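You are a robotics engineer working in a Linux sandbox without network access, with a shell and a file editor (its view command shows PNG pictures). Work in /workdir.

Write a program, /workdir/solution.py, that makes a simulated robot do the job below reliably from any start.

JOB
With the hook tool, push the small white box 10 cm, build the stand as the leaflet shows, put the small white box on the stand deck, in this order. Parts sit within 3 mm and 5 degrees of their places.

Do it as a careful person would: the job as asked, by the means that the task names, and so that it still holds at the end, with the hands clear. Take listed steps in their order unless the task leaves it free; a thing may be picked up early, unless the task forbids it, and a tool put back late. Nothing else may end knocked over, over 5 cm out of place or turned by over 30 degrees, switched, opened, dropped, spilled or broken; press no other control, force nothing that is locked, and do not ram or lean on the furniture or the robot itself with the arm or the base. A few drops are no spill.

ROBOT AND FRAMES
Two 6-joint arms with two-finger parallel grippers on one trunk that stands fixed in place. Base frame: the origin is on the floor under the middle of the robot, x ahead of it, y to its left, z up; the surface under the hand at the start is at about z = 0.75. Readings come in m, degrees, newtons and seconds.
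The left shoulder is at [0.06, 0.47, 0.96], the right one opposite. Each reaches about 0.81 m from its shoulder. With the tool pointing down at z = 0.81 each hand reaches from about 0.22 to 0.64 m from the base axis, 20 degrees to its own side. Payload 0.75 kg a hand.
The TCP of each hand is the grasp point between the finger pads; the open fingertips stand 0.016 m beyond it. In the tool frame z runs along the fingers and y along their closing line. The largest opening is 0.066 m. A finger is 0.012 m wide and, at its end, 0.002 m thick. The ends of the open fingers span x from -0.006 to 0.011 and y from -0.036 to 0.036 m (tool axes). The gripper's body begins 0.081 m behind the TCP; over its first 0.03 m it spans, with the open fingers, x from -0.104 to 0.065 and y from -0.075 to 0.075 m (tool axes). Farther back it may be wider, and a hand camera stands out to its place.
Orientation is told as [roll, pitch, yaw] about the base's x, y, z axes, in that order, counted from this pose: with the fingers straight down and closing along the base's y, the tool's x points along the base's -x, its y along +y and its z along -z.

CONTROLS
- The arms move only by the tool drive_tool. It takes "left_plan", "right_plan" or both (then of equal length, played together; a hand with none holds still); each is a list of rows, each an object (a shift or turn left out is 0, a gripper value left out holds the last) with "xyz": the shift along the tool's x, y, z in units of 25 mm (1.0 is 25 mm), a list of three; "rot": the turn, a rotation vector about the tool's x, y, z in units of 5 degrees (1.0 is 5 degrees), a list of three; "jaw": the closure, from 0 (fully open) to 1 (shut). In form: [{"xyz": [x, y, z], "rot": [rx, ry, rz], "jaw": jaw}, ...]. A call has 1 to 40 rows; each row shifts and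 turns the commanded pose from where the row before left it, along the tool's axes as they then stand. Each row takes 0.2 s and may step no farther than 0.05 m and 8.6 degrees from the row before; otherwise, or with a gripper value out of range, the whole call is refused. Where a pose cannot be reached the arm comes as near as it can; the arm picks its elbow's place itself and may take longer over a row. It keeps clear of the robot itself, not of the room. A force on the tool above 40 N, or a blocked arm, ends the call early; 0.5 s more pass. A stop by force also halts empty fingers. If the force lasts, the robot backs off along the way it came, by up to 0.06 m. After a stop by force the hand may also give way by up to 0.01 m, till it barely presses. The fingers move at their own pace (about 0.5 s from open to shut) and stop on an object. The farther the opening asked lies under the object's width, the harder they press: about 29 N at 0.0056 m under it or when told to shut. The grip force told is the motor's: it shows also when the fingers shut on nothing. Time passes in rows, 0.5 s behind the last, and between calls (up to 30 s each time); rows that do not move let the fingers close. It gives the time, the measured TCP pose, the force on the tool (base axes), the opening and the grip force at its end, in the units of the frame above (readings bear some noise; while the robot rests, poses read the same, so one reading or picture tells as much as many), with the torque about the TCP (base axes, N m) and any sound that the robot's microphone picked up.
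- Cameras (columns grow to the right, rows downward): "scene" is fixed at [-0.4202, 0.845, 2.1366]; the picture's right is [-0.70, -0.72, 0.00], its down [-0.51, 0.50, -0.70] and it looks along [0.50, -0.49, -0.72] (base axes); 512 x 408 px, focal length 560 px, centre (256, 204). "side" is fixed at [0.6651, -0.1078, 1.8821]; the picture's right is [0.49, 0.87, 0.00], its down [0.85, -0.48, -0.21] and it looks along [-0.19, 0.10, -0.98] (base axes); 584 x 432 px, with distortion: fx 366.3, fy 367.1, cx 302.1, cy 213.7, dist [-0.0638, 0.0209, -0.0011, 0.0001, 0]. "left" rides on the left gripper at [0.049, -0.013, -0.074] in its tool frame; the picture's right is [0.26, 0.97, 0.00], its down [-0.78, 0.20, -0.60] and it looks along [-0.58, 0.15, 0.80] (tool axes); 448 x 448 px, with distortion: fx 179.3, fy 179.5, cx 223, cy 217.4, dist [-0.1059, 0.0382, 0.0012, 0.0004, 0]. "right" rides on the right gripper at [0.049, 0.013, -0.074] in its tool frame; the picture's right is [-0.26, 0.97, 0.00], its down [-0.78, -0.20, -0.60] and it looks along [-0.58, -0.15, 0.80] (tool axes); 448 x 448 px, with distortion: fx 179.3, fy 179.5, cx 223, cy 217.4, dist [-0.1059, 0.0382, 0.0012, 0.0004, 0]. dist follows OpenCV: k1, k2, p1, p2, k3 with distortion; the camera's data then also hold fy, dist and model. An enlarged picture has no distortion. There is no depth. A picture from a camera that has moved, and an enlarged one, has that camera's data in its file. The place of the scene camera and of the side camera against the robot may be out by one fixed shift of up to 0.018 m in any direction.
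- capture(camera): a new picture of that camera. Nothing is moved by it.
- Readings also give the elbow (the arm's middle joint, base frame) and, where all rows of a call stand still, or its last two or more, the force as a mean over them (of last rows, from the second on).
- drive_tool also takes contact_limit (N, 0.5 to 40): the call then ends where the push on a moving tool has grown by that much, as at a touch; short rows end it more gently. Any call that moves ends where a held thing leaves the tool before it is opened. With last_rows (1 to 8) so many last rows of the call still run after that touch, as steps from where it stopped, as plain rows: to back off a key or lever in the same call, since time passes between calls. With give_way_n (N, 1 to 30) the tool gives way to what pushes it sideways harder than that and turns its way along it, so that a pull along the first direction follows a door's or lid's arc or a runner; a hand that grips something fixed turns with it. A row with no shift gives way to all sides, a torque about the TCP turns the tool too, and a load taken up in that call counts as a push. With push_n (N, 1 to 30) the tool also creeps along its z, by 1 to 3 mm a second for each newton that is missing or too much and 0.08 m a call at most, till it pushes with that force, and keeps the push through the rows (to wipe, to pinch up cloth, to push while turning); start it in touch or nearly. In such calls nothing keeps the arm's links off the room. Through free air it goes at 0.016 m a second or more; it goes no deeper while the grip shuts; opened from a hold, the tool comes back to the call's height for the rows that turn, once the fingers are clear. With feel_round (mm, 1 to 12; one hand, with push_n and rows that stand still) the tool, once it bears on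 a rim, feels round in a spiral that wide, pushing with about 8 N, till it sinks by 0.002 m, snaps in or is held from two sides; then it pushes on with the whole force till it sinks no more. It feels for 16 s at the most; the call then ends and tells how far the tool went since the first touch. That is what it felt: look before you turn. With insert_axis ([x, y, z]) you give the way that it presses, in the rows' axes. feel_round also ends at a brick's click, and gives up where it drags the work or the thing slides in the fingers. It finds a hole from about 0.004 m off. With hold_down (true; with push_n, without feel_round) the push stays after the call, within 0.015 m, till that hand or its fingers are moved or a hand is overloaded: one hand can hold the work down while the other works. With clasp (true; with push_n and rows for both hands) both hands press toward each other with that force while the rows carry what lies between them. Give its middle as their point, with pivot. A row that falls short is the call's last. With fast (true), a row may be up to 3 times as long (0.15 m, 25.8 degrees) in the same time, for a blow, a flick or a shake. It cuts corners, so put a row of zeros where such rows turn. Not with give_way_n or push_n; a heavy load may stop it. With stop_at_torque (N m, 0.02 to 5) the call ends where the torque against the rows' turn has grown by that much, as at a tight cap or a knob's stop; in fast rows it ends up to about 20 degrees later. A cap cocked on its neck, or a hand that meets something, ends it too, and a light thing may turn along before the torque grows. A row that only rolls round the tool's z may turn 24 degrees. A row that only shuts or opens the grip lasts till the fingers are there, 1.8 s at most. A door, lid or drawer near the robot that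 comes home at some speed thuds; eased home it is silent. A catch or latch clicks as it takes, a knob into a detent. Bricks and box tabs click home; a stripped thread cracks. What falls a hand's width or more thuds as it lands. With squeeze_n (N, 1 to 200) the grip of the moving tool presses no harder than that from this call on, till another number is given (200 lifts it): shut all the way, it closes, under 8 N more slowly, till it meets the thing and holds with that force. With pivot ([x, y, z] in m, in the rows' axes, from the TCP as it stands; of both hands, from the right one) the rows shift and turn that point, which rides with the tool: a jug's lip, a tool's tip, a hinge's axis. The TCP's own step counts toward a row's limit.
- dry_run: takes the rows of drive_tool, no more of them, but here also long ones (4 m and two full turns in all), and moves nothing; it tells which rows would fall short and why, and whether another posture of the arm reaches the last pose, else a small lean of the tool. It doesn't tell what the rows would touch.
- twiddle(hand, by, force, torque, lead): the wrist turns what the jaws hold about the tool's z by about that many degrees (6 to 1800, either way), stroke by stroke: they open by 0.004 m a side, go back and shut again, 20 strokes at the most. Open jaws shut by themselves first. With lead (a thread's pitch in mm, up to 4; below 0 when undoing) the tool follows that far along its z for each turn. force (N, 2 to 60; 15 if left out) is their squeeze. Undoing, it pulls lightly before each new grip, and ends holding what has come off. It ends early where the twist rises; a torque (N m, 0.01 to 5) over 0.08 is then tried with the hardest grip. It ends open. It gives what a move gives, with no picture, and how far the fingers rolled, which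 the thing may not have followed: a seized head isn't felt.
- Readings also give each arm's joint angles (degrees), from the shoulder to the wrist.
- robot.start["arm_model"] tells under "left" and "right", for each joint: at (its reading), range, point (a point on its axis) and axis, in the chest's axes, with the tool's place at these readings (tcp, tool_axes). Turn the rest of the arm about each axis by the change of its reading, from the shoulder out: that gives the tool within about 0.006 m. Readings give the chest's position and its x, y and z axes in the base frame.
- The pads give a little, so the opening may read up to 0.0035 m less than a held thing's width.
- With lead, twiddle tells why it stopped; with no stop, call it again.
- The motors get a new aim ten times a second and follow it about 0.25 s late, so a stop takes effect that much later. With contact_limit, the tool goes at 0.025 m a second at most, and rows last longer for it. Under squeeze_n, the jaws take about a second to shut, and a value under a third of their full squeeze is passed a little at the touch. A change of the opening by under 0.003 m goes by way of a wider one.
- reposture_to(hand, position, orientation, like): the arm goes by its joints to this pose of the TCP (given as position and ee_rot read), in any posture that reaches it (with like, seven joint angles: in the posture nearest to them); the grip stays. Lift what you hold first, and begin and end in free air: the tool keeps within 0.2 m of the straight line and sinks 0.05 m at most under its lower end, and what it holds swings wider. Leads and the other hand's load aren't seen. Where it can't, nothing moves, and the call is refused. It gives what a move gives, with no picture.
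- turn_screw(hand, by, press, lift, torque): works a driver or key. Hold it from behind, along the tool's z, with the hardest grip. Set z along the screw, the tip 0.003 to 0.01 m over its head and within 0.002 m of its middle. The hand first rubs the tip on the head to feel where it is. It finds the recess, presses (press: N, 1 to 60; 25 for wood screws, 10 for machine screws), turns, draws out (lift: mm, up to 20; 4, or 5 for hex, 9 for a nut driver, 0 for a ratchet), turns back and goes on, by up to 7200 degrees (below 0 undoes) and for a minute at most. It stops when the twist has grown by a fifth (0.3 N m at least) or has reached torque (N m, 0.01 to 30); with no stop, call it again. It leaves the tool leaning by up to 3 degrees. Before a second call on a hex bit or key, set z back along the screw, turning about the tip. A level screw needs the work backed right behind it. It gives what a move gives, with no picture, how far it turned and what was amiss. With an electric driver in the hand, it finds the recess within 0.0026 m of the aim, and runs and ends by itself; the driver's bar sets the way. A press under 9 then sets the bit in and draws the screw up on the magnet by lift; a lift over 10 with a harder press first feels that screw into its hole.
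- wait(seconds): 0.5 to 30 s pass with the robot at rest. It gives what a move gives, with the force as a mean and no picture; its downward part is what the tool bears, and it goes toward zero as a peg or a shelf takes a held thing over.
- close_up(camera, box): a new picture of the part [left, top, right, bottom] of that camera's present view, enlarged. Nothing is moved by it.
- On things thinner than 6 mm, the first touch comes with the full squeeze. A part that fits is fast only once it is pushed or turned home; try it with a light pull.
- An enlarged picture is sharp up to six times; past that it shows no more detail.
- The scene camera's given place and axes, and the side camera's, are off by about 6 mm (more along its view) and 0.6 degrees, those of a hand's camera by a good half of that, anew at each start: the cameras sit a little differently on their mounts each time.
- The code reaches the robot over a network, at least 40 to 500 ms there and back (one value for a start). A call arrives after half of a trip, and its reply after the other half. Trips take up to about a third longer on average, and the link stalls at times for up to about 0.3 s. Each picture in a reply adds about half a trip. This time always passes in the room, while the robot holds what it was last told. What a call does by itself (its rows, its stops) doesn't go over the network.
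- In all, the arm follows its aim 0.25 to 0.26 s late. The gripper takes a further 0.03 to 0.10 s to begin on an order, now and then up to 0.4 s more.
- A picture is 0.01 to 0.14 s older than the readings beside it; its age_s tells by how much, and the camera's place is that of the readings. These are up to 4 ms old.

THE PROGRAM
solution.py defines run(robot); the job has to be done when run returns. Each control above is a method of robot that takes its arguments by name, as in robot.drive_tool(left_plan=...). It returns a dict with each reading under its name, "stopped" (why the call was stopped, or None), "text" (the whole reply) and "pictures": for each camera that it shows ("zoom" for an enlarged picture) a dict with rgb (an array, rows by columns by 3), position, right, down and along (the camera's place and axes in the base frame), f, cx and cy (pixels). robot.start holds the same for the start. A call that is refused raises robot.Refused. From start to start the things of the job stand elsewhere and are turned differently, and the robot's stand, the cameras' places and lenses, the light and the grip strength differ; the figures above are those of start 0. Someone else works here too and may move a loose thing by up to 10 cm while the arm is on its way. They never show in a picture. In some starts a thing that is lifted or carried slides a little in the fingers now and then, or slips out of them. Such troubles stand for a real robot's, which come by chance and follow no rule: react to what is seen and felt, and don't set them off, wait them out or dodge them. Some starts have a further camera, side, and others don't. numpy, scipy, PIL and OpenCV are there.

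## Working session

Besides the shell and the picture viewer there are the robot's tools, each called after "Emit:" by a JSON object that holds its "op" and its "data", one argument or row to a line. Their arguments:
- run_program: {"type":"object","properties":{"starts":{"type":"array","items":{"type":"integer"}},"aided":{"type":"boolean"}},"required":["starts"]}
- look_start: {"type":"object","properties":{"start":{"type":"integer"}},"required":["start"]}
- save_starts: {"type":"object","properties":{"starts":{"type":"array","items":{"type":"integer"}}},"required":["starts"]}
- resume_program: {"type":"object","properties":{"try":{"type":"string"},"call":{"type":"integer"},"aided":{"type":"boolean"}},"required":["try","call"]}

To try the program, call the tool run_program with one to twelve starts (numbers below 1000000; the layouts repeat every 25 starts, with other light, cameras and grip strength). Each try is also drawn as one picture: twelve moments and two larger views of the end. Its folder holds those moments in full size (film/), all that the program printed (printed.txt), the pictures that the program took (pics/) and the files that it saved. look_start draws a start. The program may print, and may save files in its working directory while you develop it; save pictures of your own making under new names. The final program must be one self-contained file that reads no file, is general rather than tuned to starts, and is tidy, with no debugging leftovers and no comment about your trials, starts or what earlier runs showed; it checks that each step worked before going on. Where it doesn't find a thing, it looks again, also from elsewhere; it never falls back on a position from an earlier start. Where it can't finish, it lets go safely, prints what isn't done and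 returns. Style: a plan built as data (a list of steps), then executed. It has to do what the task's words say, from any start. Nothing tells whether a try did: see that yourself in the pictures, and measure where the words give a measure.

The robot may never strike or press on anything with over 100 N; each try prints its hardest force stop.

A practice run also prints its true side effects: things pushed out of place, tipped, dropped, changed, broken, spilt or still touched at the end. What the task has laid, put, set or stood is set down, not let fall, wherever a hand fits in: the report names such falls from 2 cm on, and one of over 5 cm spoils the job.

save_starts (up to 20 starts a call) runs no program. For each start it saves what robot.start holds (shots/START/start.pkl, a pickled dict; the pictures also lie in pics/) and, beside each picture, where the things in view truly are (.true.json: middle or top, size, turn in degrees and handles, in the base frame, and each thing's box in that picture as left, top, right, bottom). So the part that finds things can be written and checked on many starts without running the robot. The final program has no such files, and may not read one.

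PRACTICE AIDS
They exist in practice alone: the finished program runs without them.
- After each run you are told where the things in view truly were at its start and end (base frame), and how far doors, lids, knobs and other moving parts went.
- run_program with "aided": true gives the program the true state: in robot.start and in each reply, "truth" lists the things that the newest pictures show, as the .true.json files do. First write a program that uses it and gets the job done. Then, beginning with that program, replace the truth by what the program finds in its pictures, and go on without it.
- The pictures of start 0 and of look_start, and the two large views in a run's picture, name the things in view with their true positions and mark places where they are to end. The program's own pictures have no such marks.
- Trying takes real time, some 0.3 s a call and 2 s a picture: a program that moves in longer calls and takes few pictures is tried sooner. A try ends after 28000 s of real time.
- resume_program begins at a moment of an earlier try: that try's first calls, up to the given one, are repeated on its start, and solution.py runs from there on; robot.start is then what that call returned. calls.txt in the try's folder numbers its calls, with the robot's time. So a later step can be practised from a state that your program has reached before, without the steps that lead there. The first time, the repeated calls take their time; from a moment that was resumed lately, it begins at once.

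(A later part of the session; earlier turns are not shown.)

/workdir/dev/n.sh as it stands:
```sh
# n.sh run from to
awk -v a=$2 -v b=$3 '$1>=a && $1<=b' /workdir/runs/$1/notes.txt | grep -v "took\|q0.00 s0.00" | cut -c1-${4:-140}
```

Emit:
{"op": "run_program", "data": {
  "starts": [41,43,44,45,47,48,49,61,53,50,67,52],
  "aided": true
}}

```text
start 41: the program ran to its end; ended at 1262 s after 628 calls; force stops 0; side effects: none; picture: runs/019_start41/film.png
truly, at the start (base frame, m): hook tool middle [0.699, 0.343, 0.771], turned -79.0 degrees; small white box middle [0.442, 0.222, 0.784], turned 135.0 degrees; stand base middle [0.393, 0.061, 0.764], turned -16.0 degrees; stand deck middle [0.42, -0.199, 0.782], turned -85.0 degrees; stand leg middle [0.431, 0.528, 0.794], turned -99.0 degrees; stand leg middle [0.416, 0.425, 0.794], turned -99.0 degrees; stand leg middle [0.322, 0.544, 0.794], turned -99.0 degrees; stand leg middle [0.307, 0.441, 0.794], turned -99.0 degrees; red marker post middle [0.304, -0.187, 0.787], turned -85.0 degrees; green marker post middle [0.373, -0.425, 0.776], turned 82.0 degrees; blue marker post middle [0.223, -0.39, 0.77], turned 16.0 degrees; stand deck top [0.416, -0.2, 0.774], turned -85.0 degrees; deck tray middle [0.384, -0.24, 0.758], turned -85.0 degrees; leg tray middle [0.369, 0.484, 0.76], turned -99.0 degrees; table scale tare button middle [0.444, 0.67, 0.769], slid to -0.0 (shut 0.0, open 0.002); box stand leaflet middle [0.707, -0.22, 0.883], turned -90.0 degrees
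truly, at the end (base frame, m): hook tool middle [0.7, 0.344, 0.771], turned -79.0 degrees; small white box middle [0.334, 0.024, 0.875], turned 80.0 degrees; stand base middle [0.332, 0.02, 0.764], turned -10.0 degrees; stand deck middle [0.332, 0.019, 0.849], turned 170.0 degrees; stand leg middle [0.274, -0.008, 0.802], turned 130.0 degrees; stand leg middle [0.39, 0.048, 0.802], turned 160.0 degrees; stand leg middle [0.287, 0.067, 0.802], turned 99.0 degrees; stand leg middle [0.376, -0.027, 0.802], turned 115.0 degrees; red marker post middle [0.395, -0.043, 0.874], turned 39.0 degrees; green marker post middle [0.25, -0.017, 0.868], turned -139.0 degrees; blue marker post middle [0.268, 0.082, 0.862], turned -24.0 degrees; leg tray middle [0.369, 0.484, 0.76], turned -99.0 degrees; table scale tare button middle [0.444, 0.67, 0.769], slid to -0.0 (shut 0.0, open 0.002); deck tray middle [0.384, -0.24, 0.758], turned -85.0 degrees; table scale middle [0.53, 0.725, 0.759], turned -90.0 degrees
truly, parts that move: table scale tare button slides from 0 (shut) to 2 (open) mm: -0 at the start, -0 to -0 on the way, -0 at the end; test lamp switch turns from -7 (shut) to 7 (open) degrees: 7 at the start, 7 to 7 on the way, 7 at the end; tracker power switch turns from -7 (shut) to 7 (open) degrees: -7 at the start, -7 to -7 on the way, -7 at the end
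233 pushed 109.1
628 Done.
628 calls 628 pics 156 clock 1262.2 cpu 256

start 43: the program ran to its end; ended at 1458 s after 747 calls; force stops 0; side effects: none; picture: runs/019_start43/film.png
truly, at the start (base frame, m): hook tool middle [0.671, 0.284, 0.771], turned -84.0 degrees; small white box middle [0.684, 0.392, 0.784], turned -126.0 degrees; stand base middle [0.407, 0.044, 0.764], turned 120.0 degrees; stand deck middle [0.462, -0.328, 0.782], turned 107.0 degrees; stand leg middle [0.424, 0.48, 0.794], turned -97.0 degrees; stand leg middle [0.411, 0.377, 0.794], turned -97.0 degrees; stand leg middle [0.315, 0.494, 0.794], turned -97.0 degrees; stand leg middle [0.301, 0.391, 0.794], turned -97.0 degrees; red marker post middle [0.296, -0.283, 0.787], turned -90.0 degrees; green marker post middle [0.384, -0.15, 0.776], turned -149.0 degrees; blue marker post middle [0.301, -0.424, 0.774], turned -112.0 degrees; stand deck top [0.465, -0.327, 0.774], turned 107.0 degrees; leg tray middle [0.363, 0.435, 0.76], turned -97.0 degrees; deck tray middle [0.372, -0.343, 0.758], turned -90.0 degrees; box stand leaflet middle [0.709, -0.233, 0.883], turned -91.0 degrees
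truly, at the end (base frame, m): hook tool middle [0.671, 0.284, 0.771], turned -84.0 degrees; small white box middle [0.336, 0.031, 0.875], turned 146.0 degrees; stand base middle [0.331, 0.03, 0.764], turned 145.0 degrees; stand deck middle [0.331, 0.029, 0.849], turned 145.0 degrees; stand leg middle [0.352, -0.031, 0.802], turned 63.0 degrees; stand leg middle [0.395, 0.031, 0.802], turned -43.0 degrees; stand leg middle [0.266, 0.028, 0.802], turned -43.0 degrees; stand leg middle [0.309, 0.09, 0.802], turned 137.0 degrees; red marker post middle [0.363, -0.054, 0.874], turned 10.0 degrees; green marker post middle [0.241, 0.03, 0.868], turned -124.0 degrees; blue marker post middle [0.298, 0.112, 0.862], turned 63.0 degrees; stand deck top [0.333, 0.032, 0.841], turned 145.0 degrees; leg tray middle [0.363, 0.435, 0.76], turned -97.0 degrees; deck tray middle [0.372, -0.343, 0.758], turned -90.0 degrees; table scale tare button middle [0.444, 0.62, 0.769], slid to -0.0 (shut 0.0, open 0.002); table scale middle [0.53, 0.675, 0.759], turned -90.0 degrees
truly, parts that move: table scale tare button slides from 0 (shut) to 2 (open) mm: -0 at the start, -0 to -0 on the way, -0 at the end; test lamp switch turns from -7 (shut) to 7 (open) degrees: 7 at the start, 7 to 7 on the way, 7 at the end
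174 pushed 104.8
747 Done.
747 calls 747 pics 168 clock 1458.0 cpu 221

start 44: the program ran to its end; ended at 1506 s after 742 calls; force stops 0; side effects: none; picture: runs/019_start44/film.png
truly, at the start (base frame, m): hook tool middle [0.708, 0.252, 0.771], turned -82.0 degrees; small white box middle [0.712, 0.293, 0.784], turned -78.0 degrees; stand base middle [0.434, 0.046, 0.764], turned 100.0 degrees; stand deck middle [0.437, -0.412, 0.782], turned 59.0 degrees; stand leg middle [0.439, 0.461, 0.794], turned -87.0 degrees; stand leg middle [0.444, 0.357, 0.794], turned -87.0 degrees; stand leg middle [0.329, 0.456, 0.794], turned -87.0 degrees; stand leg middle [0.334, 0.352, 0.794], turned -87.0 degrees; red marker post middle [0.296, -0.293, 0.787], turned -96.0 degrees; green marker post middle [0.299, -0.132, 0.776], turned -179.0 degrees; blue marker post middle [0.336, -0.179, 0.77], turned 123.0 degrees; stand deck top [0.441, -0.414, 0.773], turned 59.0 degrees; deck tray middle [0.364, -0.361, 0.758], turned -96.0 degrees; leg tray middle [0.387, 0.406, 0.76], turned -87.0 degrees
truly, at the end (base frame, m): hook tool middle [0.708, 0.251, 0.771], turned -82.0 degrees; small white box middle [0.354, -0.006, 0.875], turned -126.0 degrees; stand base middle [0.351, -0.003, 0.764], turned 53.0 degrees; stand deck middle [0.35, -0.003, 0.849], turned 53.0 degrees; stand leg middle [0.352, 0.062, 0.802], turned 176.0 degrees; stand leg middle [0.412, 0.016, 0.802], turned 175.0 degrees; stand leg middle [0.289, -0.021, 0.802], turned 131.0 degrees; stand leg middle [0.35, -0.067, 0.802], turned 121.0 degrees; red marker post middle [0.266, -0.032, 0.874], turned 62.0 degrees; green marker post middle [0.355, 0.086, 0.868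], turned 144.0 degrees; blue marker post middle [0.435, 0.026, 0.862], turned 11.0 degrees; stand deck top [0.353, -0.005, 0.841], turned 53.0 degrees; leg tray middle [0.386, 0.406, 0.76], turned -87.0 degrees; deck tray middle [0.364, -0.361, 0.758], turned -96.0 degrees; table scale tare button middle [0.444, 0.62, 0.769], slid to -0.0 (shut 0.0, open 0.002); table scale middle [0.53, 0.675, 0.759], turned -90.0 degrees
truly, parts that move: table scale tare button slides from 0 (shut) to 2 (open) mm: -0 at the start, -0 to -0 on the way, -0 at the end; test lamp switch turns from -7 (shut) to 7 (open) degrees: 7 at the start, 7 to 7 on the way, 7 at the end
167 pushed 108.0
225 Trying to draw the base within reach: the base isn't seen where it was.
635   STOP 635 stopped in row 11 (left hand): the held thing left the tool; the commanded pose is now the measured one
637 Trying to put the box on the deck: the box has left the fingers.
742 Done.
742 calls 742 pics 172 clock 1506.1 cpu 234

start 45: the program ran to its end; ended at 1466 s after 696 calls; force stops 1, the hardest at 40 N; side effects: none; picture: runs/019_start45/film.png
truly, at the start (base frame, m): hook tool middle [0.751, 0.241, 0.771], turned -83.0 degrees; small white box middle [0.745, 0.339, 0.784], turned -74.0 degrees; stand base middle [0.506, 0.026, 0.764], turned -5.0 degrees; stand deck middle [0.475, -0.464, 0.779], turned 94.0 degrees; stand leg middle [0.479, 0.405, 0.794], turned -97.0 degrees; stand leg middle [0.467, 0.301, 0.794], turned -97.0 degrees; stand leg middle [0.37, 0.417, 0.794], turned -97.0 degrees; stand leg middle [0.358, 0.314, 0.794], turned -97.0 degrees; red marker post middle [0.339, -0.308, 0.787], turned -88.0 degrees; green marker post middle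 [0.361, -0.207, 0.776], turned -30.0 degrees; blue marker post middle [0.27, -0.517, 0.77], turned 106.0 degrees; stand deck top [0.479, -0.463, 0.771], turned 94.0 degrees; deck tray middle [0.417, -0.364, 0.758], turned -88.0 degrees; leg tray middle [0.419, 0.359, 0.76], turned -97.0 degrees
truly, at the end (base frame, m): hook tool middle [0.749, 0.243, 0.771], turned -83.0 degrees; small white box middle [0.337, -0.002, 0.875], turned -148.0 degrees; stand base middle [0.339, -0.004, 0.764], turned 31.0 degrees; stand deck middle [0.339, -0.005, 0.849], turned -149.0 degrees; stand leg middle [0.275, 0.002, 0.802], turned -156.0 degrees; stand leg middle [0.364, 0.055, 0.802], turned -140.0 degrees; stand leg middle [0.403, -0.01, 0.802], turned 98.0 degrees; stand leg middle [0.314, -0.063, 0.802], turned 113.0 degrees; red marker post middle [0.428, -0.01, 0.874], turned 169.0 degrees; green marker post middle [0.301, -0.085, 0.868], turned 45.0 degrees; blue marker post middle [0.25, 0.001, 0.862], turned 62.0 degrees; stand deck top [0.337, -0.001, 0.841], turned -149.0 degrees; leg tray middle [0.418, 0.359, 0.76], turned -97.0 degrees; deck tray middle [0.417, -0.364, 0.758], turned -87.0 degrees; table scale tare button middle [0.494, 0.57, 0.769], slid to -0.0 (shut 0.0, open 0.002); table scale middle [0.58, 0.625, 0.759], turned -90.0 degrees
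truly, parts that move: table scale tare button slides from 0 (shut) to 2 (open) mm: -0 at the start, -0 to -0 on the way, -0 at the end; test lamp switch turns from -7 (shut) to 7 (open) degrees: 7 at the start, 7 to 7 on the way, 7 at the end
188 pushed 107.2
210 Trying to draw the base within reach: the base isn't seen where it was.
233   STOP 233 stopped in row 8 (left hand): the force on the tool passed its limit at 40 N (the readings are from after the stop); the commanded pose is now the measured one
234 Trying to draw the base within reach: the left arm was stopped (stopped in row 8 (left hand): the force on the tool passed its limit at 40 N (the readings are from after the stop); the commanded pose 
696 Done.
696 calls 696 pics 167 clock 1465.6 cpu 242

start 47: the program ran to its end; ended at 1224 s after 644 calls; force stops 1, the hardest at 40 N; side effects: none; picture: runs/019_start47/film.png
truly, at the start (base frame, m): hook tool middle [0.669, 0.286, 0.771], turned -90.0 degrees; small white box middle [0.724, 0.303, 0.784], turned -114.0 degrees; stand base middle [0.419, 0.03, 0.764], turned -11.0 degrees; stand deck middle [0.514, -0.224, 0.773], turned -65.0 degrees; stand leg middle [0.43, 0.431, 0.794], turned -104.0 degrees; stand leg middle [0.405, 0.33, 0.794], turned -104.0 degrees; stand leg middle [0.323, 0.457, 0.794], turned -104.0 degrees; stand leg middle [0.298, 0.356, 0.794], turned -104.0 degrees; red marker post middle [0.288, -0.334, 0.787], turned -76.0 degrees; green marker post middle [0.34, -0.429, 0.78], turned 18.0 degrees; blue marker post middle [0.317, -0.187, 0.77], turned -83.0 degrees; stand deck top [0.509, -0.226, 0.766], turned -65.0 degrees; leg tray middle [0.364, 0.393, 0.76], turned -104.0 degrees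; deck tray middle [0.376, -0.374, 0.758], turned -76.0 degrees
truly, at the end (base frame, m): hook tool middle [0.668, 0.287, 0.771], turned -90.0 degrees; small white box middle [0.342, 0.009, 0.875], turned 167.0 degrees; stand base middle [0.338, 0.006, 0.764], turned -14.0 degrees; stand deck middle [0.339, 0.006, 0.849], turned 166.0 degrees; stand leg middle [0.379, -0.044, 0.802], turned 90.0 degrees; stand leg middle [0.298, 0.056, 0.802], turned 166.0 degrees; stand leg middle [0.279, -0.018, 0.802], turned 135.0 degrees; stand leg middle [0.398, 0.03, 0.802], turned 151.0 degrees; red marker post middle [0.398, -0.061, 0.874], turned 178.0 degrees; green marker post middle [0.255, -0.025, 0.868], turned -148.0 degrees; blue marker post middle [0.28, 0.072, 0.862], turned 82.0 degrees; stand deck top [0.34, 0.009, 0.841], turned 166.0 degrees; leg tray middle [0.364, 0.393, 0.76], turned -104.0 degrees; deck tray middle [0.376, -0.374, 0.758], turned -76.0 degrees; table scale tare button middle [0.444, 0.62, 0.769], slid to -0.0 (shut 0.0, open 0.002); table scale middle [0.53, 0.675, 0.759], turned -90.0 degrees
truly, parts that move: table scale tare button slides from 0 (shut) to 2 (open) mm: -0 at the start, -0 to -0 on the way, -0 at the end; test lamp switch turns from -7 (shut) to 7 (open) degrees: 7 at the start, 7 to 7 on the way, 7 at the end
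181 pushed 105.8
182   STOP 182 stopped in row 5 (right hand): the force on the tool passed its limit at 40 N (the readings are from after the stop); the commanded pose is now the measured one
644 Done.
644 calls 644 pics 148 clock 1223.7 cpu 226

start 48: the program ran to its end; ended at 1457 s after 662 calls; force stops 0; side effects: none; picture: runs/019_start48/film.png
truly, at the start (base frame, m): hook tool middle [0.682, 0.154, 0.771], turned -81.0 degrees; small white box middle [0.682, 0.265, 0.784], turned -86.0 degrees; stand base middle [0.392, 0.083, 0.764], turned 158.0 degrees; stand deck middle [0.498, -0.246, 0.766], turned 176.0 degrees; stand leg middle [0.414, 0.389, 0.794], turned -92.0 degrees; stand leg middle [0.41, 0.285, 0.794], turned -92.0 degrees; stand leg middle [0.303, 0.392, 0.794], turned -92.0 degrees; stand leg middle [0.3, 0.289, 0.794], turned -92.0 degrees; red marker post middle [0.286, -0.398, 0.787], turned -82.0 degrees; green marker post middle [0.33, -0.308, 0.776], turned -3.0 degrees; blue marker post middle [0.291, -0.264, 0.77], turned -10.0 degrees; stand deck top [0.499, -0.242, 0.758], turned 176.0 degrees; leg tray middle [0.357, 0.339, 0.76], turned -92.0 degrees; table scale tare button middle [0.444, 0.52, 0.769], slid to -0.0 (shut 0.0, open 0.002); deck tray middle [0.369, -0.448, 0.758], turned -82.0 degrees
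truly, at the end (base frame, m): hook tool middle [0.682, 0.153, 0.771], turned -81.0 degrees; small white box middle [0.343, 0.026, 0.875], turned 171.0 degrees; stand base middle [0.34, 0.022, 0.764], turned 170.0 degrees; stand deck middle [0.341, 0.022, 0.849], turned 170.0 degrees; stand leg middle [0.398, 0.051, 0.802], turned 153.0 degrees; stand leg middle [0.385, -0.024, 0.802], turned 122.0 degrees; stand leg middle [0.283, -0.006, 0.802], turned 94.0 degrees; stand leg middle [0.296, 0.069, 0.802], turned 154.0 degrees; red marker post middle [0.405, -0.04, 0.874], turned -153.0 degrees; green marker post middle [0.259, -0.014, 0.868], turned 93.0 degrees; blue marker post middle [0.277, 0.084, 0.862], turned -49.0 degrees; stand deck top [0.342, 0.026, 0.841], turned 170.0 degrees; deck tray middle [0.368, -0.448, 0.758], turned -82.0 degrees; table scale tare button middle [0.444, 0.52, 0.769], slid to -0.0 (shut 0.0, open 0.002); leg tray middle [0.357, 0.339, 0.76], turned -92.0 degrees; table scale middle [0.53, 0.575, 0.759], turned -90.0 degrees
truly, parts that move: table scale tare button slides from 0 (shut) to 2 (open) mm: -0 at the start, -0 to -0 on the way, -0 at the end
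214 pushed 109.1
662 Done.
662 calls 662 pics 162 clock 1456.7 cpu 241

start 49: the program ran to its end; ended at 1406 s after 628 calls; force stops 0; side effects: none; picture: runs/019_start49/film.png
truly, at the start (base frame, m): hook tool middle [0.653, 0.161, 0.771], turned -89.0 degrees; small white box middle [0.717, 0.246, 0.784], turned -71.0 degrees; stand base middle [0.394, -0.002, 0.764], turned 63.0 degrees; stand deck middle [0.516, -0.407, 0.776], turned 119.0 degrees; stand leg middle [0.442, 0.381, 0.794], turned -95.0 degrees; stand leg middle [0.433, 0.277, 0.794], turned -95.0 degrees; stand leg middle [0.332, 0.39, 0.794], turned -95.0 degrees; stand leg middle [0.323, 0.286, 0.794], turned -95.0 degrees; red marker post middle [0.288, -0.373, 0.787], turned -91.0 degrees; green marker post middle [0.358, -0.255, 0.776], turned 156.0 degrees; blue marker post middle [0.282, -0.261, 0.77], turned -80.0 degrees; stand deck top [0.518, -0.405, 0.767], turned 119.0 degrees; leg tray middle [0.382, 0.333, 0.76], turned -95.0 degrees; deck tray middle [0.362, -0.434, 0.758], turned -91.0 degrees
truly, at the end (base frame, m): hook tool middle [0.654, 0.162, 0.771], turned -89.0 degrees; small white box middle [0.316, -0.021, 0.875], turned -121.0 degrees; stand base middle [0.318, -0.023, 0.764], turned 59.0 degrees; stand deck middle [0.318, -0.023, 0.849], turned -122.0 degrees; stand leg middle [0.259, -0.047, 0.802], turned -141.0 degrees; stand leg middle [0.313, 0.041, 0.802], turned -141.0 degrees; stand leg middle [0.324, -0.087, 0.802], turned 110.0 degrees; stand leg middle [0.378, 0.002, 0.802], turned 129.0 degrees; red marker post middle [0.4, 0.014, 0.874], turned -153.0 degrees; green marker post middle [0.321, -0.112,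 0.868], turned 20.0 degrees; blue marker post middle [0.237, -0.059, 0.862], turned -172.0 degrees; stand deck top [0.315, -0.021, 0.841], turned -122.0 degrees; deck tray middle [0.362, -0.434, 0.758], turned -91.0 degrees; table scale tare button middle [0.444, 0.52, 0.769], slid to -0.0 (shut 0.0, open 0.002); leg tray middle [0.382, 0.333, 0.76], turned -95.0 degrees; table scale middle [0.53, 0.575, 0.759], turned -90.0 degrees
truly, parts that move: table scale tare button slides from 0 (shut) to 2 (open) mm: -0 at the start, -0 to -0 on the way, -0 at the end; test lamp switch turns from -7 (shut) to 7 (open) degrees: 7 at the start, 7 to 7 on the way, 7 at the end
165 pushed 106.0
588   STOP 588 stopped in row 11 (left hand): the held thing left the tool; the commanded pose is now the measured one
589 Trying to put the hook back: the left arm was stopped (stopped in row 11 (left hand): the held thing left the tool; the commanded pose is now the measured one).
628 Done.
628 calls 628 pics 146 clock 1405.7 cpu 186

start 61: the program ran to its end; ended at 1196 s after 593 calls; force stops 0; side effects: none; picture: runs/019_start61/film.png
truly, at the start (base frame, m): hook tool middle [0.72, 0.246, 0.771], turned -77.0 degrees; small white box middle [0.406, 0.204, 0.784], turned -106.0 degrees; stand base middle [0.42, -0.005, 0.764], turned -78.0 degrees; stand deck middle [0.514, -0.379, 0.777], turned -29.0 degrees; stand leg middle [0.433, 0.463, 0.794], turned -87.0 degrees; stand leg middle [0.439, 0.359, 0.794], turned -87.0 degrees; stand leg middle [0.323, 0.456, 0.794], turned -87.0 degrees; stand leg middle [0.329, 0.352, 0.794], turned -87.0 degrees; red marker post middle [0.285, -0.31, 0.787], turned -84.0 degrees; green marker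 post middle [0.376, -0.244, 0.776], turned -7.0 degrees; blue marker post middle [0.376, -0.186, 0.77], turned 165.0 degrees; stand deck top [0.511, -0.383, 0.769], turned -29.0 degrees; deck tray middle [0.366, -0.361, 0.758], turned -84.0 degrees; leg tray middle [0.381, 0.407, 0.76], turned -87.0 degrees; box stand leaflet middle [0.746, -0.238, 0.883], turned -89.0 degrees
truly, at the end (base frame, m): hook tool middle [0.719, 0.246, 0.771], turned -76.0 degrees; small white box middle [0.354, 0.025, 0.875], turned 120.0 degrees; stand base middle [0.349, 0.022, 0.764], turned -60.0 degrees; stand deck middle [0.349, 0.021, 0.849], turned 120.0 degrees; stand leg middle [0.29, 0.048, 0.802], turned 167.0 degrees; stand leg middle [0.342, -0.042, 0.802], turned -73.0 degrees; stand leg middle [0.408, -0.004, 0.802], turned -43.0 degrees; stand leg middle [0.356, 0.086, 0.802], turned 167.0 degrees; red marker post middle [0.343, -0.068, 0.874], turned 155.0 degrees; green marker post middle [0.269, 0.06, 0.868], turned 126.0 degrees; blue marker post middle [0.355, 0.111, 0.862], turned 59.0 degrees; stand deck top [0.353, 0.023, 0.841], turned 120.0 degrees; leg tray middle [0.381, 0.408, 0.76], turned -87.0 degrees; deck tray middle [0.366, -0.361, 0.758], turned -84.0 degrees; table scale tare button middle [0.444, 0.62, 0.769], slid to -0.0 (shut 0.0, open 0.002); table scale middle [0.53, 0.675, 0.759], turned -90.0 degrees
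truly, parts that move: table scale tare button slides from 0 (shut) to 2 (open) mm: -0 at the start, -0 to -0 on the way, -0 at the end; mailer box lid turns from 0 (shut) to 125 (open) degrees: -0 at the start, -0 to -0 on the way, -0 at the end
171 pushed 105.5
593 Done.
593 calls 593 pics 141 clock 1195.4 cpu 190

start 53: the program ran to its end; ended at 1311 s after 637 calls; force stops 0; side effects: none; picture: runs/019_start53/film.png
truly, at the start (base frame, m): hook tool middle [0.828, 0.224, 0.771], turned -80.0 degrees; small white box middle [0.554, 0.174, 0.784], turned 46.0 degrees; stand base middle [0.497, -0.034, 0.764], turned 61.0 degrees; stand deck middle [0.577, -0.356, 0.78], turned 129.0 degrees; stand leg middle [0.53, 0.477, 0.794], turned -79.0 degrees; stand leg middle [0.549, 0.375, 0.794], turned -79.0 degrees; stand leg middle [0.422, 0.457, 0.794], turned -79.0 degrees; stand leg middle [0.441, 0.354, 0.794], turned -79.0 degrees; red marker post middle [0.381, -0.267, 0.787], turned -86.0 degrees; green marker post middle [0.414, -0.172, 0.776], turned 179.0 degrees; blue marker post middle [0.451, -0.489, 0.77], turned -102.0 degrees; stand deck top [0.579, -0.353, 0.771], turned 129.0 degrees; leg tray middle [0.485, 0.416, 0.76], turned -79.0 degrees; deck tray middle [0.461, -0.322, 0.758], turned -86.0 degrees
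truly, at the end (base frame, m): hook tool middle [0.817, 0.223, 0.771], turned -79.0 degrees; small white box middle [0.387, -0.02, 0.875], turned 23.0 degrees; stand base middle [0.389, -0.025, 0.764], turned 23.0 degrees; stand deck middle [0.389, -0.025, 0.849], turned -156.0 degrees; stand leg middle [0.422, 0.031, 0.802], turned -57.0 degrees; stand leg middle [0.326, -0.01, 0.802], turned -147.0 degrees; stand leg middle [0.452, -0.039, 0.802], turned 108.0 degrees; stand leg middle [0.356, -0.08, 0.802], turned 93.0 degrees; red marker post middle [0.477, -0.041, 0.874], turned 177.0 degrees; green marker post middle [0.341, -0.1, 0.868], turned -174.0 degrees; blue marker post middle [0.301, -0.009, 0.862], turned -155.0 degrees; stand deck top [0.387, -0.021, 0.841], turned -156.0 degrees; leg tray middle [0.485, 0.416, 0.76], turned -79.0 degrees; deck tray middle [0.461, -0.322, 0.758], turned -86.0 degrees; table scale tare button middle [0.544, 0.62, 0.769], slid to -0.0 (shut 0.0, open 0.002)
truly, parts that move: table scale tare button slides from 0 (shut) to 2 (open) mm: -0 at the start, -0 to -0 on the way, -0 at the end; test lamp switch turns from -7 (shut) to 7 (open) degrees: 7 at the start, 7 to 7 on the way, 7 at the end
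201 pushed 105.8
637 Done.
637 calls 637 pics 152 clock 1311.4 cpu 229

start 50: the program ran to its end; ended at 1208 s after 613 calls; force stops 0; side effects: none; picture: runs/019_start50/film.png
truly, at the start (base frame, m): hook tool middle [0.719, 0.26, 0.771], turned -87.0 degrees; small white box middle [0.5, 0.175, 0.784], turned -61.0 degrees; stand base middle [0.453, -0.016, 0.764], turned 16.0 degrees; stand deck middle [0.548, -0.272, 0.778], turned 27.0 degrees; stand leg middle [0.468, 0.423, 0.794], turned -85.0 degrees; stand leg middle [0.476, 0.319, 0.794], turned -85.0 degrees; stand leg middle [0.358, 0.414, 0.794], turned -85.0 degrees; stand leg middle [0.366, 0.311, 0.794], turned -85.0 degrees; red marker post middle [0.347, -0.297, 0.787], turned -91.0 degrees; green marker post middle [0.41, -0.167, 0.776], turned -47.0 degrees; blue marker post middle [0.378, -0.51, 0.77], turned -25.0 degrees; stand deck top [0.549, -0.276, 0.77], turned 27.0 degrees; deck tray middle [0.421, -0.358, 0.758], turned -91.0 degrees; leg tray middle [0.417, 0.367, 0.76], turned -85.0 degrees; box stand leaflet middle [0.81, -0.3, 0.883], turned -90.0 degrees
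truly, at the end (base frame, m): hook tool middle [0.72, 0.258, 0.771], turned -88.0 degrees; small white box middle [0.403, 0.128, 0.784], turned -67.0 degrees; stand base middle [0.356, -0.001, 0.764], turned 27.0 degrees; stand deck middle [0.356, -0.001, 0.849], turned 28.0 degrees; stand leg middle [0.327, -0.058, 0.802], turned 61.0 degrees; stand leg middle [0.385, 0.057, 0.802], turned -164.0 degrees; stand leg middle [0.292, 0.009, 0.802], turned -28.0 degrees; stand leg middle [0.42, -0.011, 0.802], turned 18.0 degrees; red marker post middle [0.268, 0.009, 0.874], turned 42.0 degrees; green marker post middle [0.398, 0.078, 0.868], turned -94.0 degrees; blue marker post middle [0.445, -0.01, 0.862], turned 153.0 degrees; stand deck top [0.358, -0.004, 0.841], turned 28.0 degrees; leg tray middle [0.417, 0.367, 0.76], turned -86.0 degrees; deck tray middle [0.421, -0.358, 0.758], turned -91.0 degrees; table scale tare button middle [0.494, 0.57, 0.769], slid to -0.0 (shut 0.0, open 0.002); table scale middle [0.58, 0.625, 0.759], turned -90.0 degrees
truly, parts that move: table scale tare button slides from 0 (shut) to 2 (open) mm: -0 at the start, -0 to -0 on the way, -0 at the end; test lamp switch turns from -7 (shut) to 7 (open) degrees: 7 at the start, 7 to 7 on the way, 7 at the end
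189 pushed 105.4
581 Trying to put the box on the deck: there is no free way to push the box.
588 Trying to put the box on the deck: there is no free way to push the box.
595 Trying to put the box on the deck: there is no free way to push the box.
599 Trying to put the box on the deck: no hand can reach the box.
604 Trying to put the box on the deck: there is no free way to push the box.
611 Trying to put the box on the deck: there is no free way to push the box.
613 Not done: put the box on the deck; put the hook back
613 calls 613 pics 155 clock 1207.5 cpu 218

start 67: the program ran to its end; ended at 1217 s after 605 calls; force stops 0; side effects: none; picture: runs/019_start67/film.png
truly, at the start (base frame, m): hook tool middle [0.701, 0.354, 0.771], turned -90.0 degrees; small white box middle [0.732, 0.417, 0.784], turned -88.0 degrees; stand base middle [0.494, 0.192, 0.764], turned 97.0 degrees; stand deck middle [0.524, -0.243, 0.78], turned -4.0 degrees; stand leg middle [0.489, 0.528, 0.794], turned -87.0 degrees; stand leg middle [0.494, 0.424, 0.794], turned -87.0 degrees; stand leg middle [0.379, 0.523, 0.794], turned -87.0 degrees; stand leg middle [0.384, 0.419, 0.794], turned -87.0 degrees; red marker post middle [0.333, -0.247, 0.787], turned -73.0 degrees; green marker post middle [0.403, -0.325, 0.78], turned -55.0 degrees; blue marker post middle [0.379, -0.276, 0.774], turned 55.0 degrees; stand deck top [0.522, -0.247, 0.772], turned -4.0 degrees; leg tray middle [0.436, 0.474, 0.76], turned -87.0 degrees; deck tray middle [0.422, -0.282, 0.758], turned -73.0 degrees; table scale tare button middle [0.494, 0.67, 0.769], slid to -0.0 (shut 0.0, open 0.002)
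truly, at the end (base frame, m): hook tool middle [0.701, 0.356, 0.771], turned -89.0 degrees; small white box middle [0.351, 0.011, 0.875], turned 97.0 degrees; stand base middle [0.344, 0.012, 0.764], turned 96.0 degrees; stand deck middle [0.344, 0.012, 0.849], turned 95.0 degrees; stand leg middle [0.301, 0.06, 0.802], turned -157.0 degrees; stand leg middle [0.377, 0.068, 0.802], turned -138.0 degrees; stand leg middle [0.312, -0.043, 0.802], turned 68.0 degrees; stand leg middle [0.387, -0.036, 0.802], turned 97.0 degrees; red marker post middle [0.302, -0.066, 0.874], turned 97.0 degrees; green marker post middle [0.288, 0.081, 0.868], turned -126.0 degrees; blue marker post middle [0.387, 0.09, 0.862], turned -31.0 degrees; stand deck top [0.348, 0.012, 0.841], turned 95.0 degrees; leg tray middle [0.436, 0.473, 0.76], turned -87.0 degrees; deck tray middle [0.422, -0.282, 0.758], turned -73.0 degrees; table scale tare button middle [0.494, 0.67, 0.769], slid to -0.0 (shut 0.0, open 0.002)
truly, parts that move: table scale tare button slides from 0 (shut) to 2 (open) mm: -0 at the start, -0 to -0 on the way, -0 at the end; test lamp switch turns from -7 (shut) to 7 (open) degrees: 7 at the start, 7 to 7 on the way, 7 at the end
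165 pushed 106.3
605 Done.
605 calls 605 pics 143 clock 1216.8 cpu 206

start 52: the program ran to its end; ended at 1565 s after 688 calls; force stops 0; side effects: none; picture: runs/019_start52/film.png
truly, at the start (base frame, m): hook tool middle [0.683, 0.312, 0.771], turned -84.0 degrees; small white box middle [0.705, 0.267, 0.784], turned -101.0 degrees; stand base middle [0.446, -0.104, 0.764], turned -56.0 degrees; stand deck middle [0.463, -0.345, 0.782], turned -30.0 degrees; stand leg middle [0.408, 0.468, 0.794], turned -83.0 degrees; stand leg middle [0.419, 0.365, 0.794], turned -83.0 degrees; stand leg middle [0.298, 0.456, 0.794], turned -83.0 degrees; stand leg middle [0.31, 0.352, 0.794], turned -83.0 degrees; red marker post middle [0.285, -0.286, 0.787], turned -84.0 degrees; green marker post middle [0.313, -0.092, 0.776], turned 10.0 degrees; blue marker post middle [0.29, -0.346, 0.774], turned -6.0 degrees; stand deck top [0.46, -0.349, 0.774], turned -30.0 degrees; leg tray middle [0.359, 0.41, 0.76], turned -83.0 degrees; deck tray middle [0.365, -0.339, 0.758], turned -84.0 degrees; table scale tare button middle [0.444, 0.62, 0.769], slid to -0.0 (shut 0.0, open 0.002); box stand leaflet middle [0.728, -0.261, 0.883], turned -98.0 degrees
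truly, at the end (base frame, m): hook tool middle [0.684, 0.315, 0.771], turned -83.0 degrees; small white box middle [0.334, -0.026, 0.875], turned 112.0 degrees; stand base middle [0.329, -0.028, 0.764], turned -68.0 degrees; stand deck middle [0.328, -0.028, 0.849], turned 112.0 degrees; stand leg middle [0.313, -0.09, 0.802], turned 89.0 degrees; stand leg middle [0.383, -0.062, 0.802], turned 0.0 degrees; stand leg middle [0.274, 0.006, 0.802], turned 89.0 degrees; stand leg middle [0.345, 0.035, 0.802], turned 134.0 degrees; red marker post middle [0.309, -0.116, 0.874], turned 163.0 degrees; green marker post middle [0.255, 0.022, 0.868], turned -31.0 degrees; blue marker post middle [0.348, 0.059, 0.862], turned 153.0 degrees; stand deck top [0.332, -0.027, 0.841], turned 112.0 degrees; leg tray middle [0.359, 0.41, 0.76], turned -83.0 degrees; deck tray middle [0.365, -0.339, 0.758], turned -84.0 degrees; table scale tare button middle [0.444, 0.62, 0.769], slid to -0.0 (shut 0.0, open 0.002); table scale middle [0.53, 0.675, 0.759], turned -90.0 degrees
truly, parts that move: table scale tare button slides from 0 (shut) to 2 (open) mm: -0 at the start, -0 to -0 on the way, -0 at the end; test lamp switch turns from -7 (shut) to 7 (open) degrees: 7 at the start, 7 to 7 on the way, 7 at the end
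165 pushed 105.6
216 Trying to draw the base within reach: the base isn't seen where it was.
688 Done.
688 calls 688 pics 159 clock 1564.8 cpu 234
```

```bash
cd /workdir; bash dev/n.sh 019_start50 145 235 150; bash dev/n.sh 019_start50 570 600 150
```

```text
147 p45 seek blue post at [270.0 0.0]: 0
150 p46 seek blue post at [270.0 -500.0]: 2
153 p47 sight r blue post q0.94 s1.00 ok at [378.1 -507.7 749.3] [-0.0 0.6 -0.0] d[0.4 -1.2 0.1] err[0.3 2.3 -0.2] y-25 t0
153 == push the box with the hook (388 s)
158 p48 sight l box q0.86 s1.00 ok at [495.6 177.1 748.9] [0.3 0.3 29.2] d[-0.5 0.4 -0.4] err[-4.2 2.0 -1.1] y-61 t0
161 p49 sight l hook q0.86 s1.00 ok at [620.3 464.7 777.9] [-1.6 0.9 -87.1] d[-1.0 0.2 0.0] err[-5.0 0.7 1.2] y-87 t1
161 take hook l36 leeway 16
165 p50 sight l hook q1.00 s0.40 ok at [621.5 465.2 775.3] [-1.2 0.2 -87.3] d[1.3 0.6 -2.6] err[-4.3 0.9 1.7] y-87 t1
173 settle 3 nudges, miss [-0.2 0.2 -1.0 -0.1 -0.1 -0.0]
176 p51 hold l hook q0.84 w39.1 [0.2 -0.0 0.0 0.3 0.4 -0.0] err[-4.3 1.4 2.3] y-88 t1
179 p52 hold l hook q0.90 w39.1 [0.0 0.0 -0.1 -0.3 0.1 -0.1] err[-3.8 1.9 2.1] y-145 t26
180 p53 sight l box q0.68 s0.14 ok at [496.0 178.2 748.9] [0.3 0.2 30.7] d[0.4 1.1 -0.0] err[-3.8 3.1 -1.1] y-61 t0
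183 settle 1 nudges, miss [1.5 0.6 -0.9 0.1 0.2 0.2]
186 settle 1 nudges, miss [0.9 -0.2 -2.5 0.2 -0.1 0.3]
189 p54 sight l box q0.59 s0.12 ok at [405.8 123.7 748.8] [0.4 0.1 32.4] d[1.8 0.2 -0.0] err[-3.0 2.5 -1.2] y-59 t0
189 pushed 105.4
189 == lay the hook down (455 s)
192 p55 hold l hook q0.85 w39.1 [-0.0 -0.1 -0.1 0.3 -0.1 -0.0] err[-4.2 0.5 2.6] y-87 t2
195 settle 1 nudges, miss [-0.2 -0.6 -0.4 0.1 -0.1 -0.0]
196 release hook at [622.6 464.1 776.7] [-0.9 0.8 -87.3] w39.1
202 p56 sight l hook q0.86 s0.91 ok at [622.9 464.1 778.3] [-1.2 0.9 -87.3] d[0.3 -0.0 1.6] err[-4.0 1.8 2.2] y-88 t1
202 == draw the base within reach (479 s)
205 p57 sight l base q0.92 s1.00 ok at [449.9 -13.9 750.4] [-0.0 -0.1 16.0] d[0.4 0.1 0.4] err[-3.1 2.1 1.9] y16 t0
205 take base l93 leeway 19
209 p58 sight l base q0.89 s0.77 ok at [449.6 -13.7 749.6] [0.2 -0.0 16.1] d[-0.3 0.2 -0.8] err[-3.4 2.3 1.1] y16 t0
215 settle 2 nudges, miss [-0.7 -0.4 -0.8 0.2 -0.1 -0.2]
219 release base at [349.7 -7.0 750.6] [0.3 -0.5 17.8] w21.1
225 p59 sight l base q0.23 s1.00 NO at [350.1 -8.0 750.7] [0.3 -0.5 18.3] d[0.4 -1.0 0.1] 
228 p60 sight l base q0.24 s1.00 NO at [349.7 -8.2 750.6] [0.3 -0.5 18.3] d[0.1 -1.2 -0.1] 
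231 p61 seek base at [349.6 -7.1]: 1
234 p62 sight l base q0.92 s0.97 ok at [352.5 2.0 749.5] [0.2 -0.3 27.5] d[0.1 1.0 -0.4] err[-3.6 2.9 1.0] y27 t0
234 == press leg 1 into the base (540 s)
572 p137 sight r deck q0.91 s0.67 ok at [352.3 1.6 832.8] [-0.4 -0.1 28.1] d[-0.7 -0.5 0.8] err[-3.8 2.7 -0.2] y28 t0
572 sits deck True dz 1.2 xy 1.4
572 == put the box on the deck (1128 s)
577 p138 sight l box q0.73 s1.00 ok at [399.2 130.0 748.7] [0.4 0.1 23.2] d[-6.6 6.3 -0.1] err[-3.6 1.8 -1.3] y-67 t0
578 p139 sight l box q0.75 s1.00 ok at [398.9 130.5 748.6] [0.5 0.1 23.1] d[-0.3 0.5 -0.1] err[-3.9 2.3 -1.4] y-67 t0
581 p140 sight l hook q0.86 s1.00 ok at [621.8 464.1 778.1] [-1.6 1.0 -87.3] d[-1.1 0.0 -0.2] err[-5.2 1.8 1.0] y-88 t1
581 Trying to put the box on the deck: there is no free way to push the box.
584 p141 sight l box q0.81 s1.00 ok at [399.4 129.7 749.4] [0.3 -0.2 23.2] d[0.5 -0.8 0.7] err[-3.6 1.5 -0.6] y-67 t0
585 p142 sight l box q0.78 s1.00 ok at [399.7 129.6 749.6] [0.2 -0.2 23.2] d[0.3 -0.1 0.3] err[-3.3 1.5 -0.4] y-67 t0
588 p143 sight l hook q0.85 s1.00 ok at [621.9 463.7 778.2] [-1.6 1.0 -87.4] d[0.1 -0.4 0.2] err[-5.3 1.3 1.4] y-88 t1
588 Trying to put the box on the deck: there is no free way to push the box.
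591 p144 sight l box q0.80 s1.00 ok at [401.2 129.5 750.2] [0.1 -0.3 23.1] d[1.5 -0.2 0.6] err[-2.0 1.3 0.2] y-67 t0
592 p145 sight l box q0.78 s1.00 ok at [401.5 129.4 750.5] [0.0 -0.4 23.2] d[0.3 -0.1 0.2] err[-1.7 1.3 0.5] y-67 t0
595 p146 sight l hook q0.86 s1.00 ok at [621.9 464.1 778.0] [-1.6 1.0 -87.4] d[0.0 0.4 -0.3] err[-5.3 1.6 1.0] y-88 t1
595 Trying to put the box on the deck: there is no free way to push the box.
598 p147 sight l box q0.78 s1.00 ok at [399.6 130.1 749.3] [0.2 -0.2 23.2] d[-1.9 0.7 -1.1] err[-3.5 1.9 -0.7] y-67 t0
599 p148 sight l box q0.78 s1.00 ok at [400.5 129.9 750.0] [0.1 -0.3 23.2] d[0.9 -0.2 0.7] err[-2.6 1.8 0.0] y-67 t0
599 Trying to put the box on the deck: no hand can reach the box.
600 p149 sight l box q0.79 s1.00 ok at [401.2 129.8 750.6] [0.0 -0.4 23.2] d[0.7 -0.1 0.5] err[-2.0 1.7 0.6] y-67 t0
```

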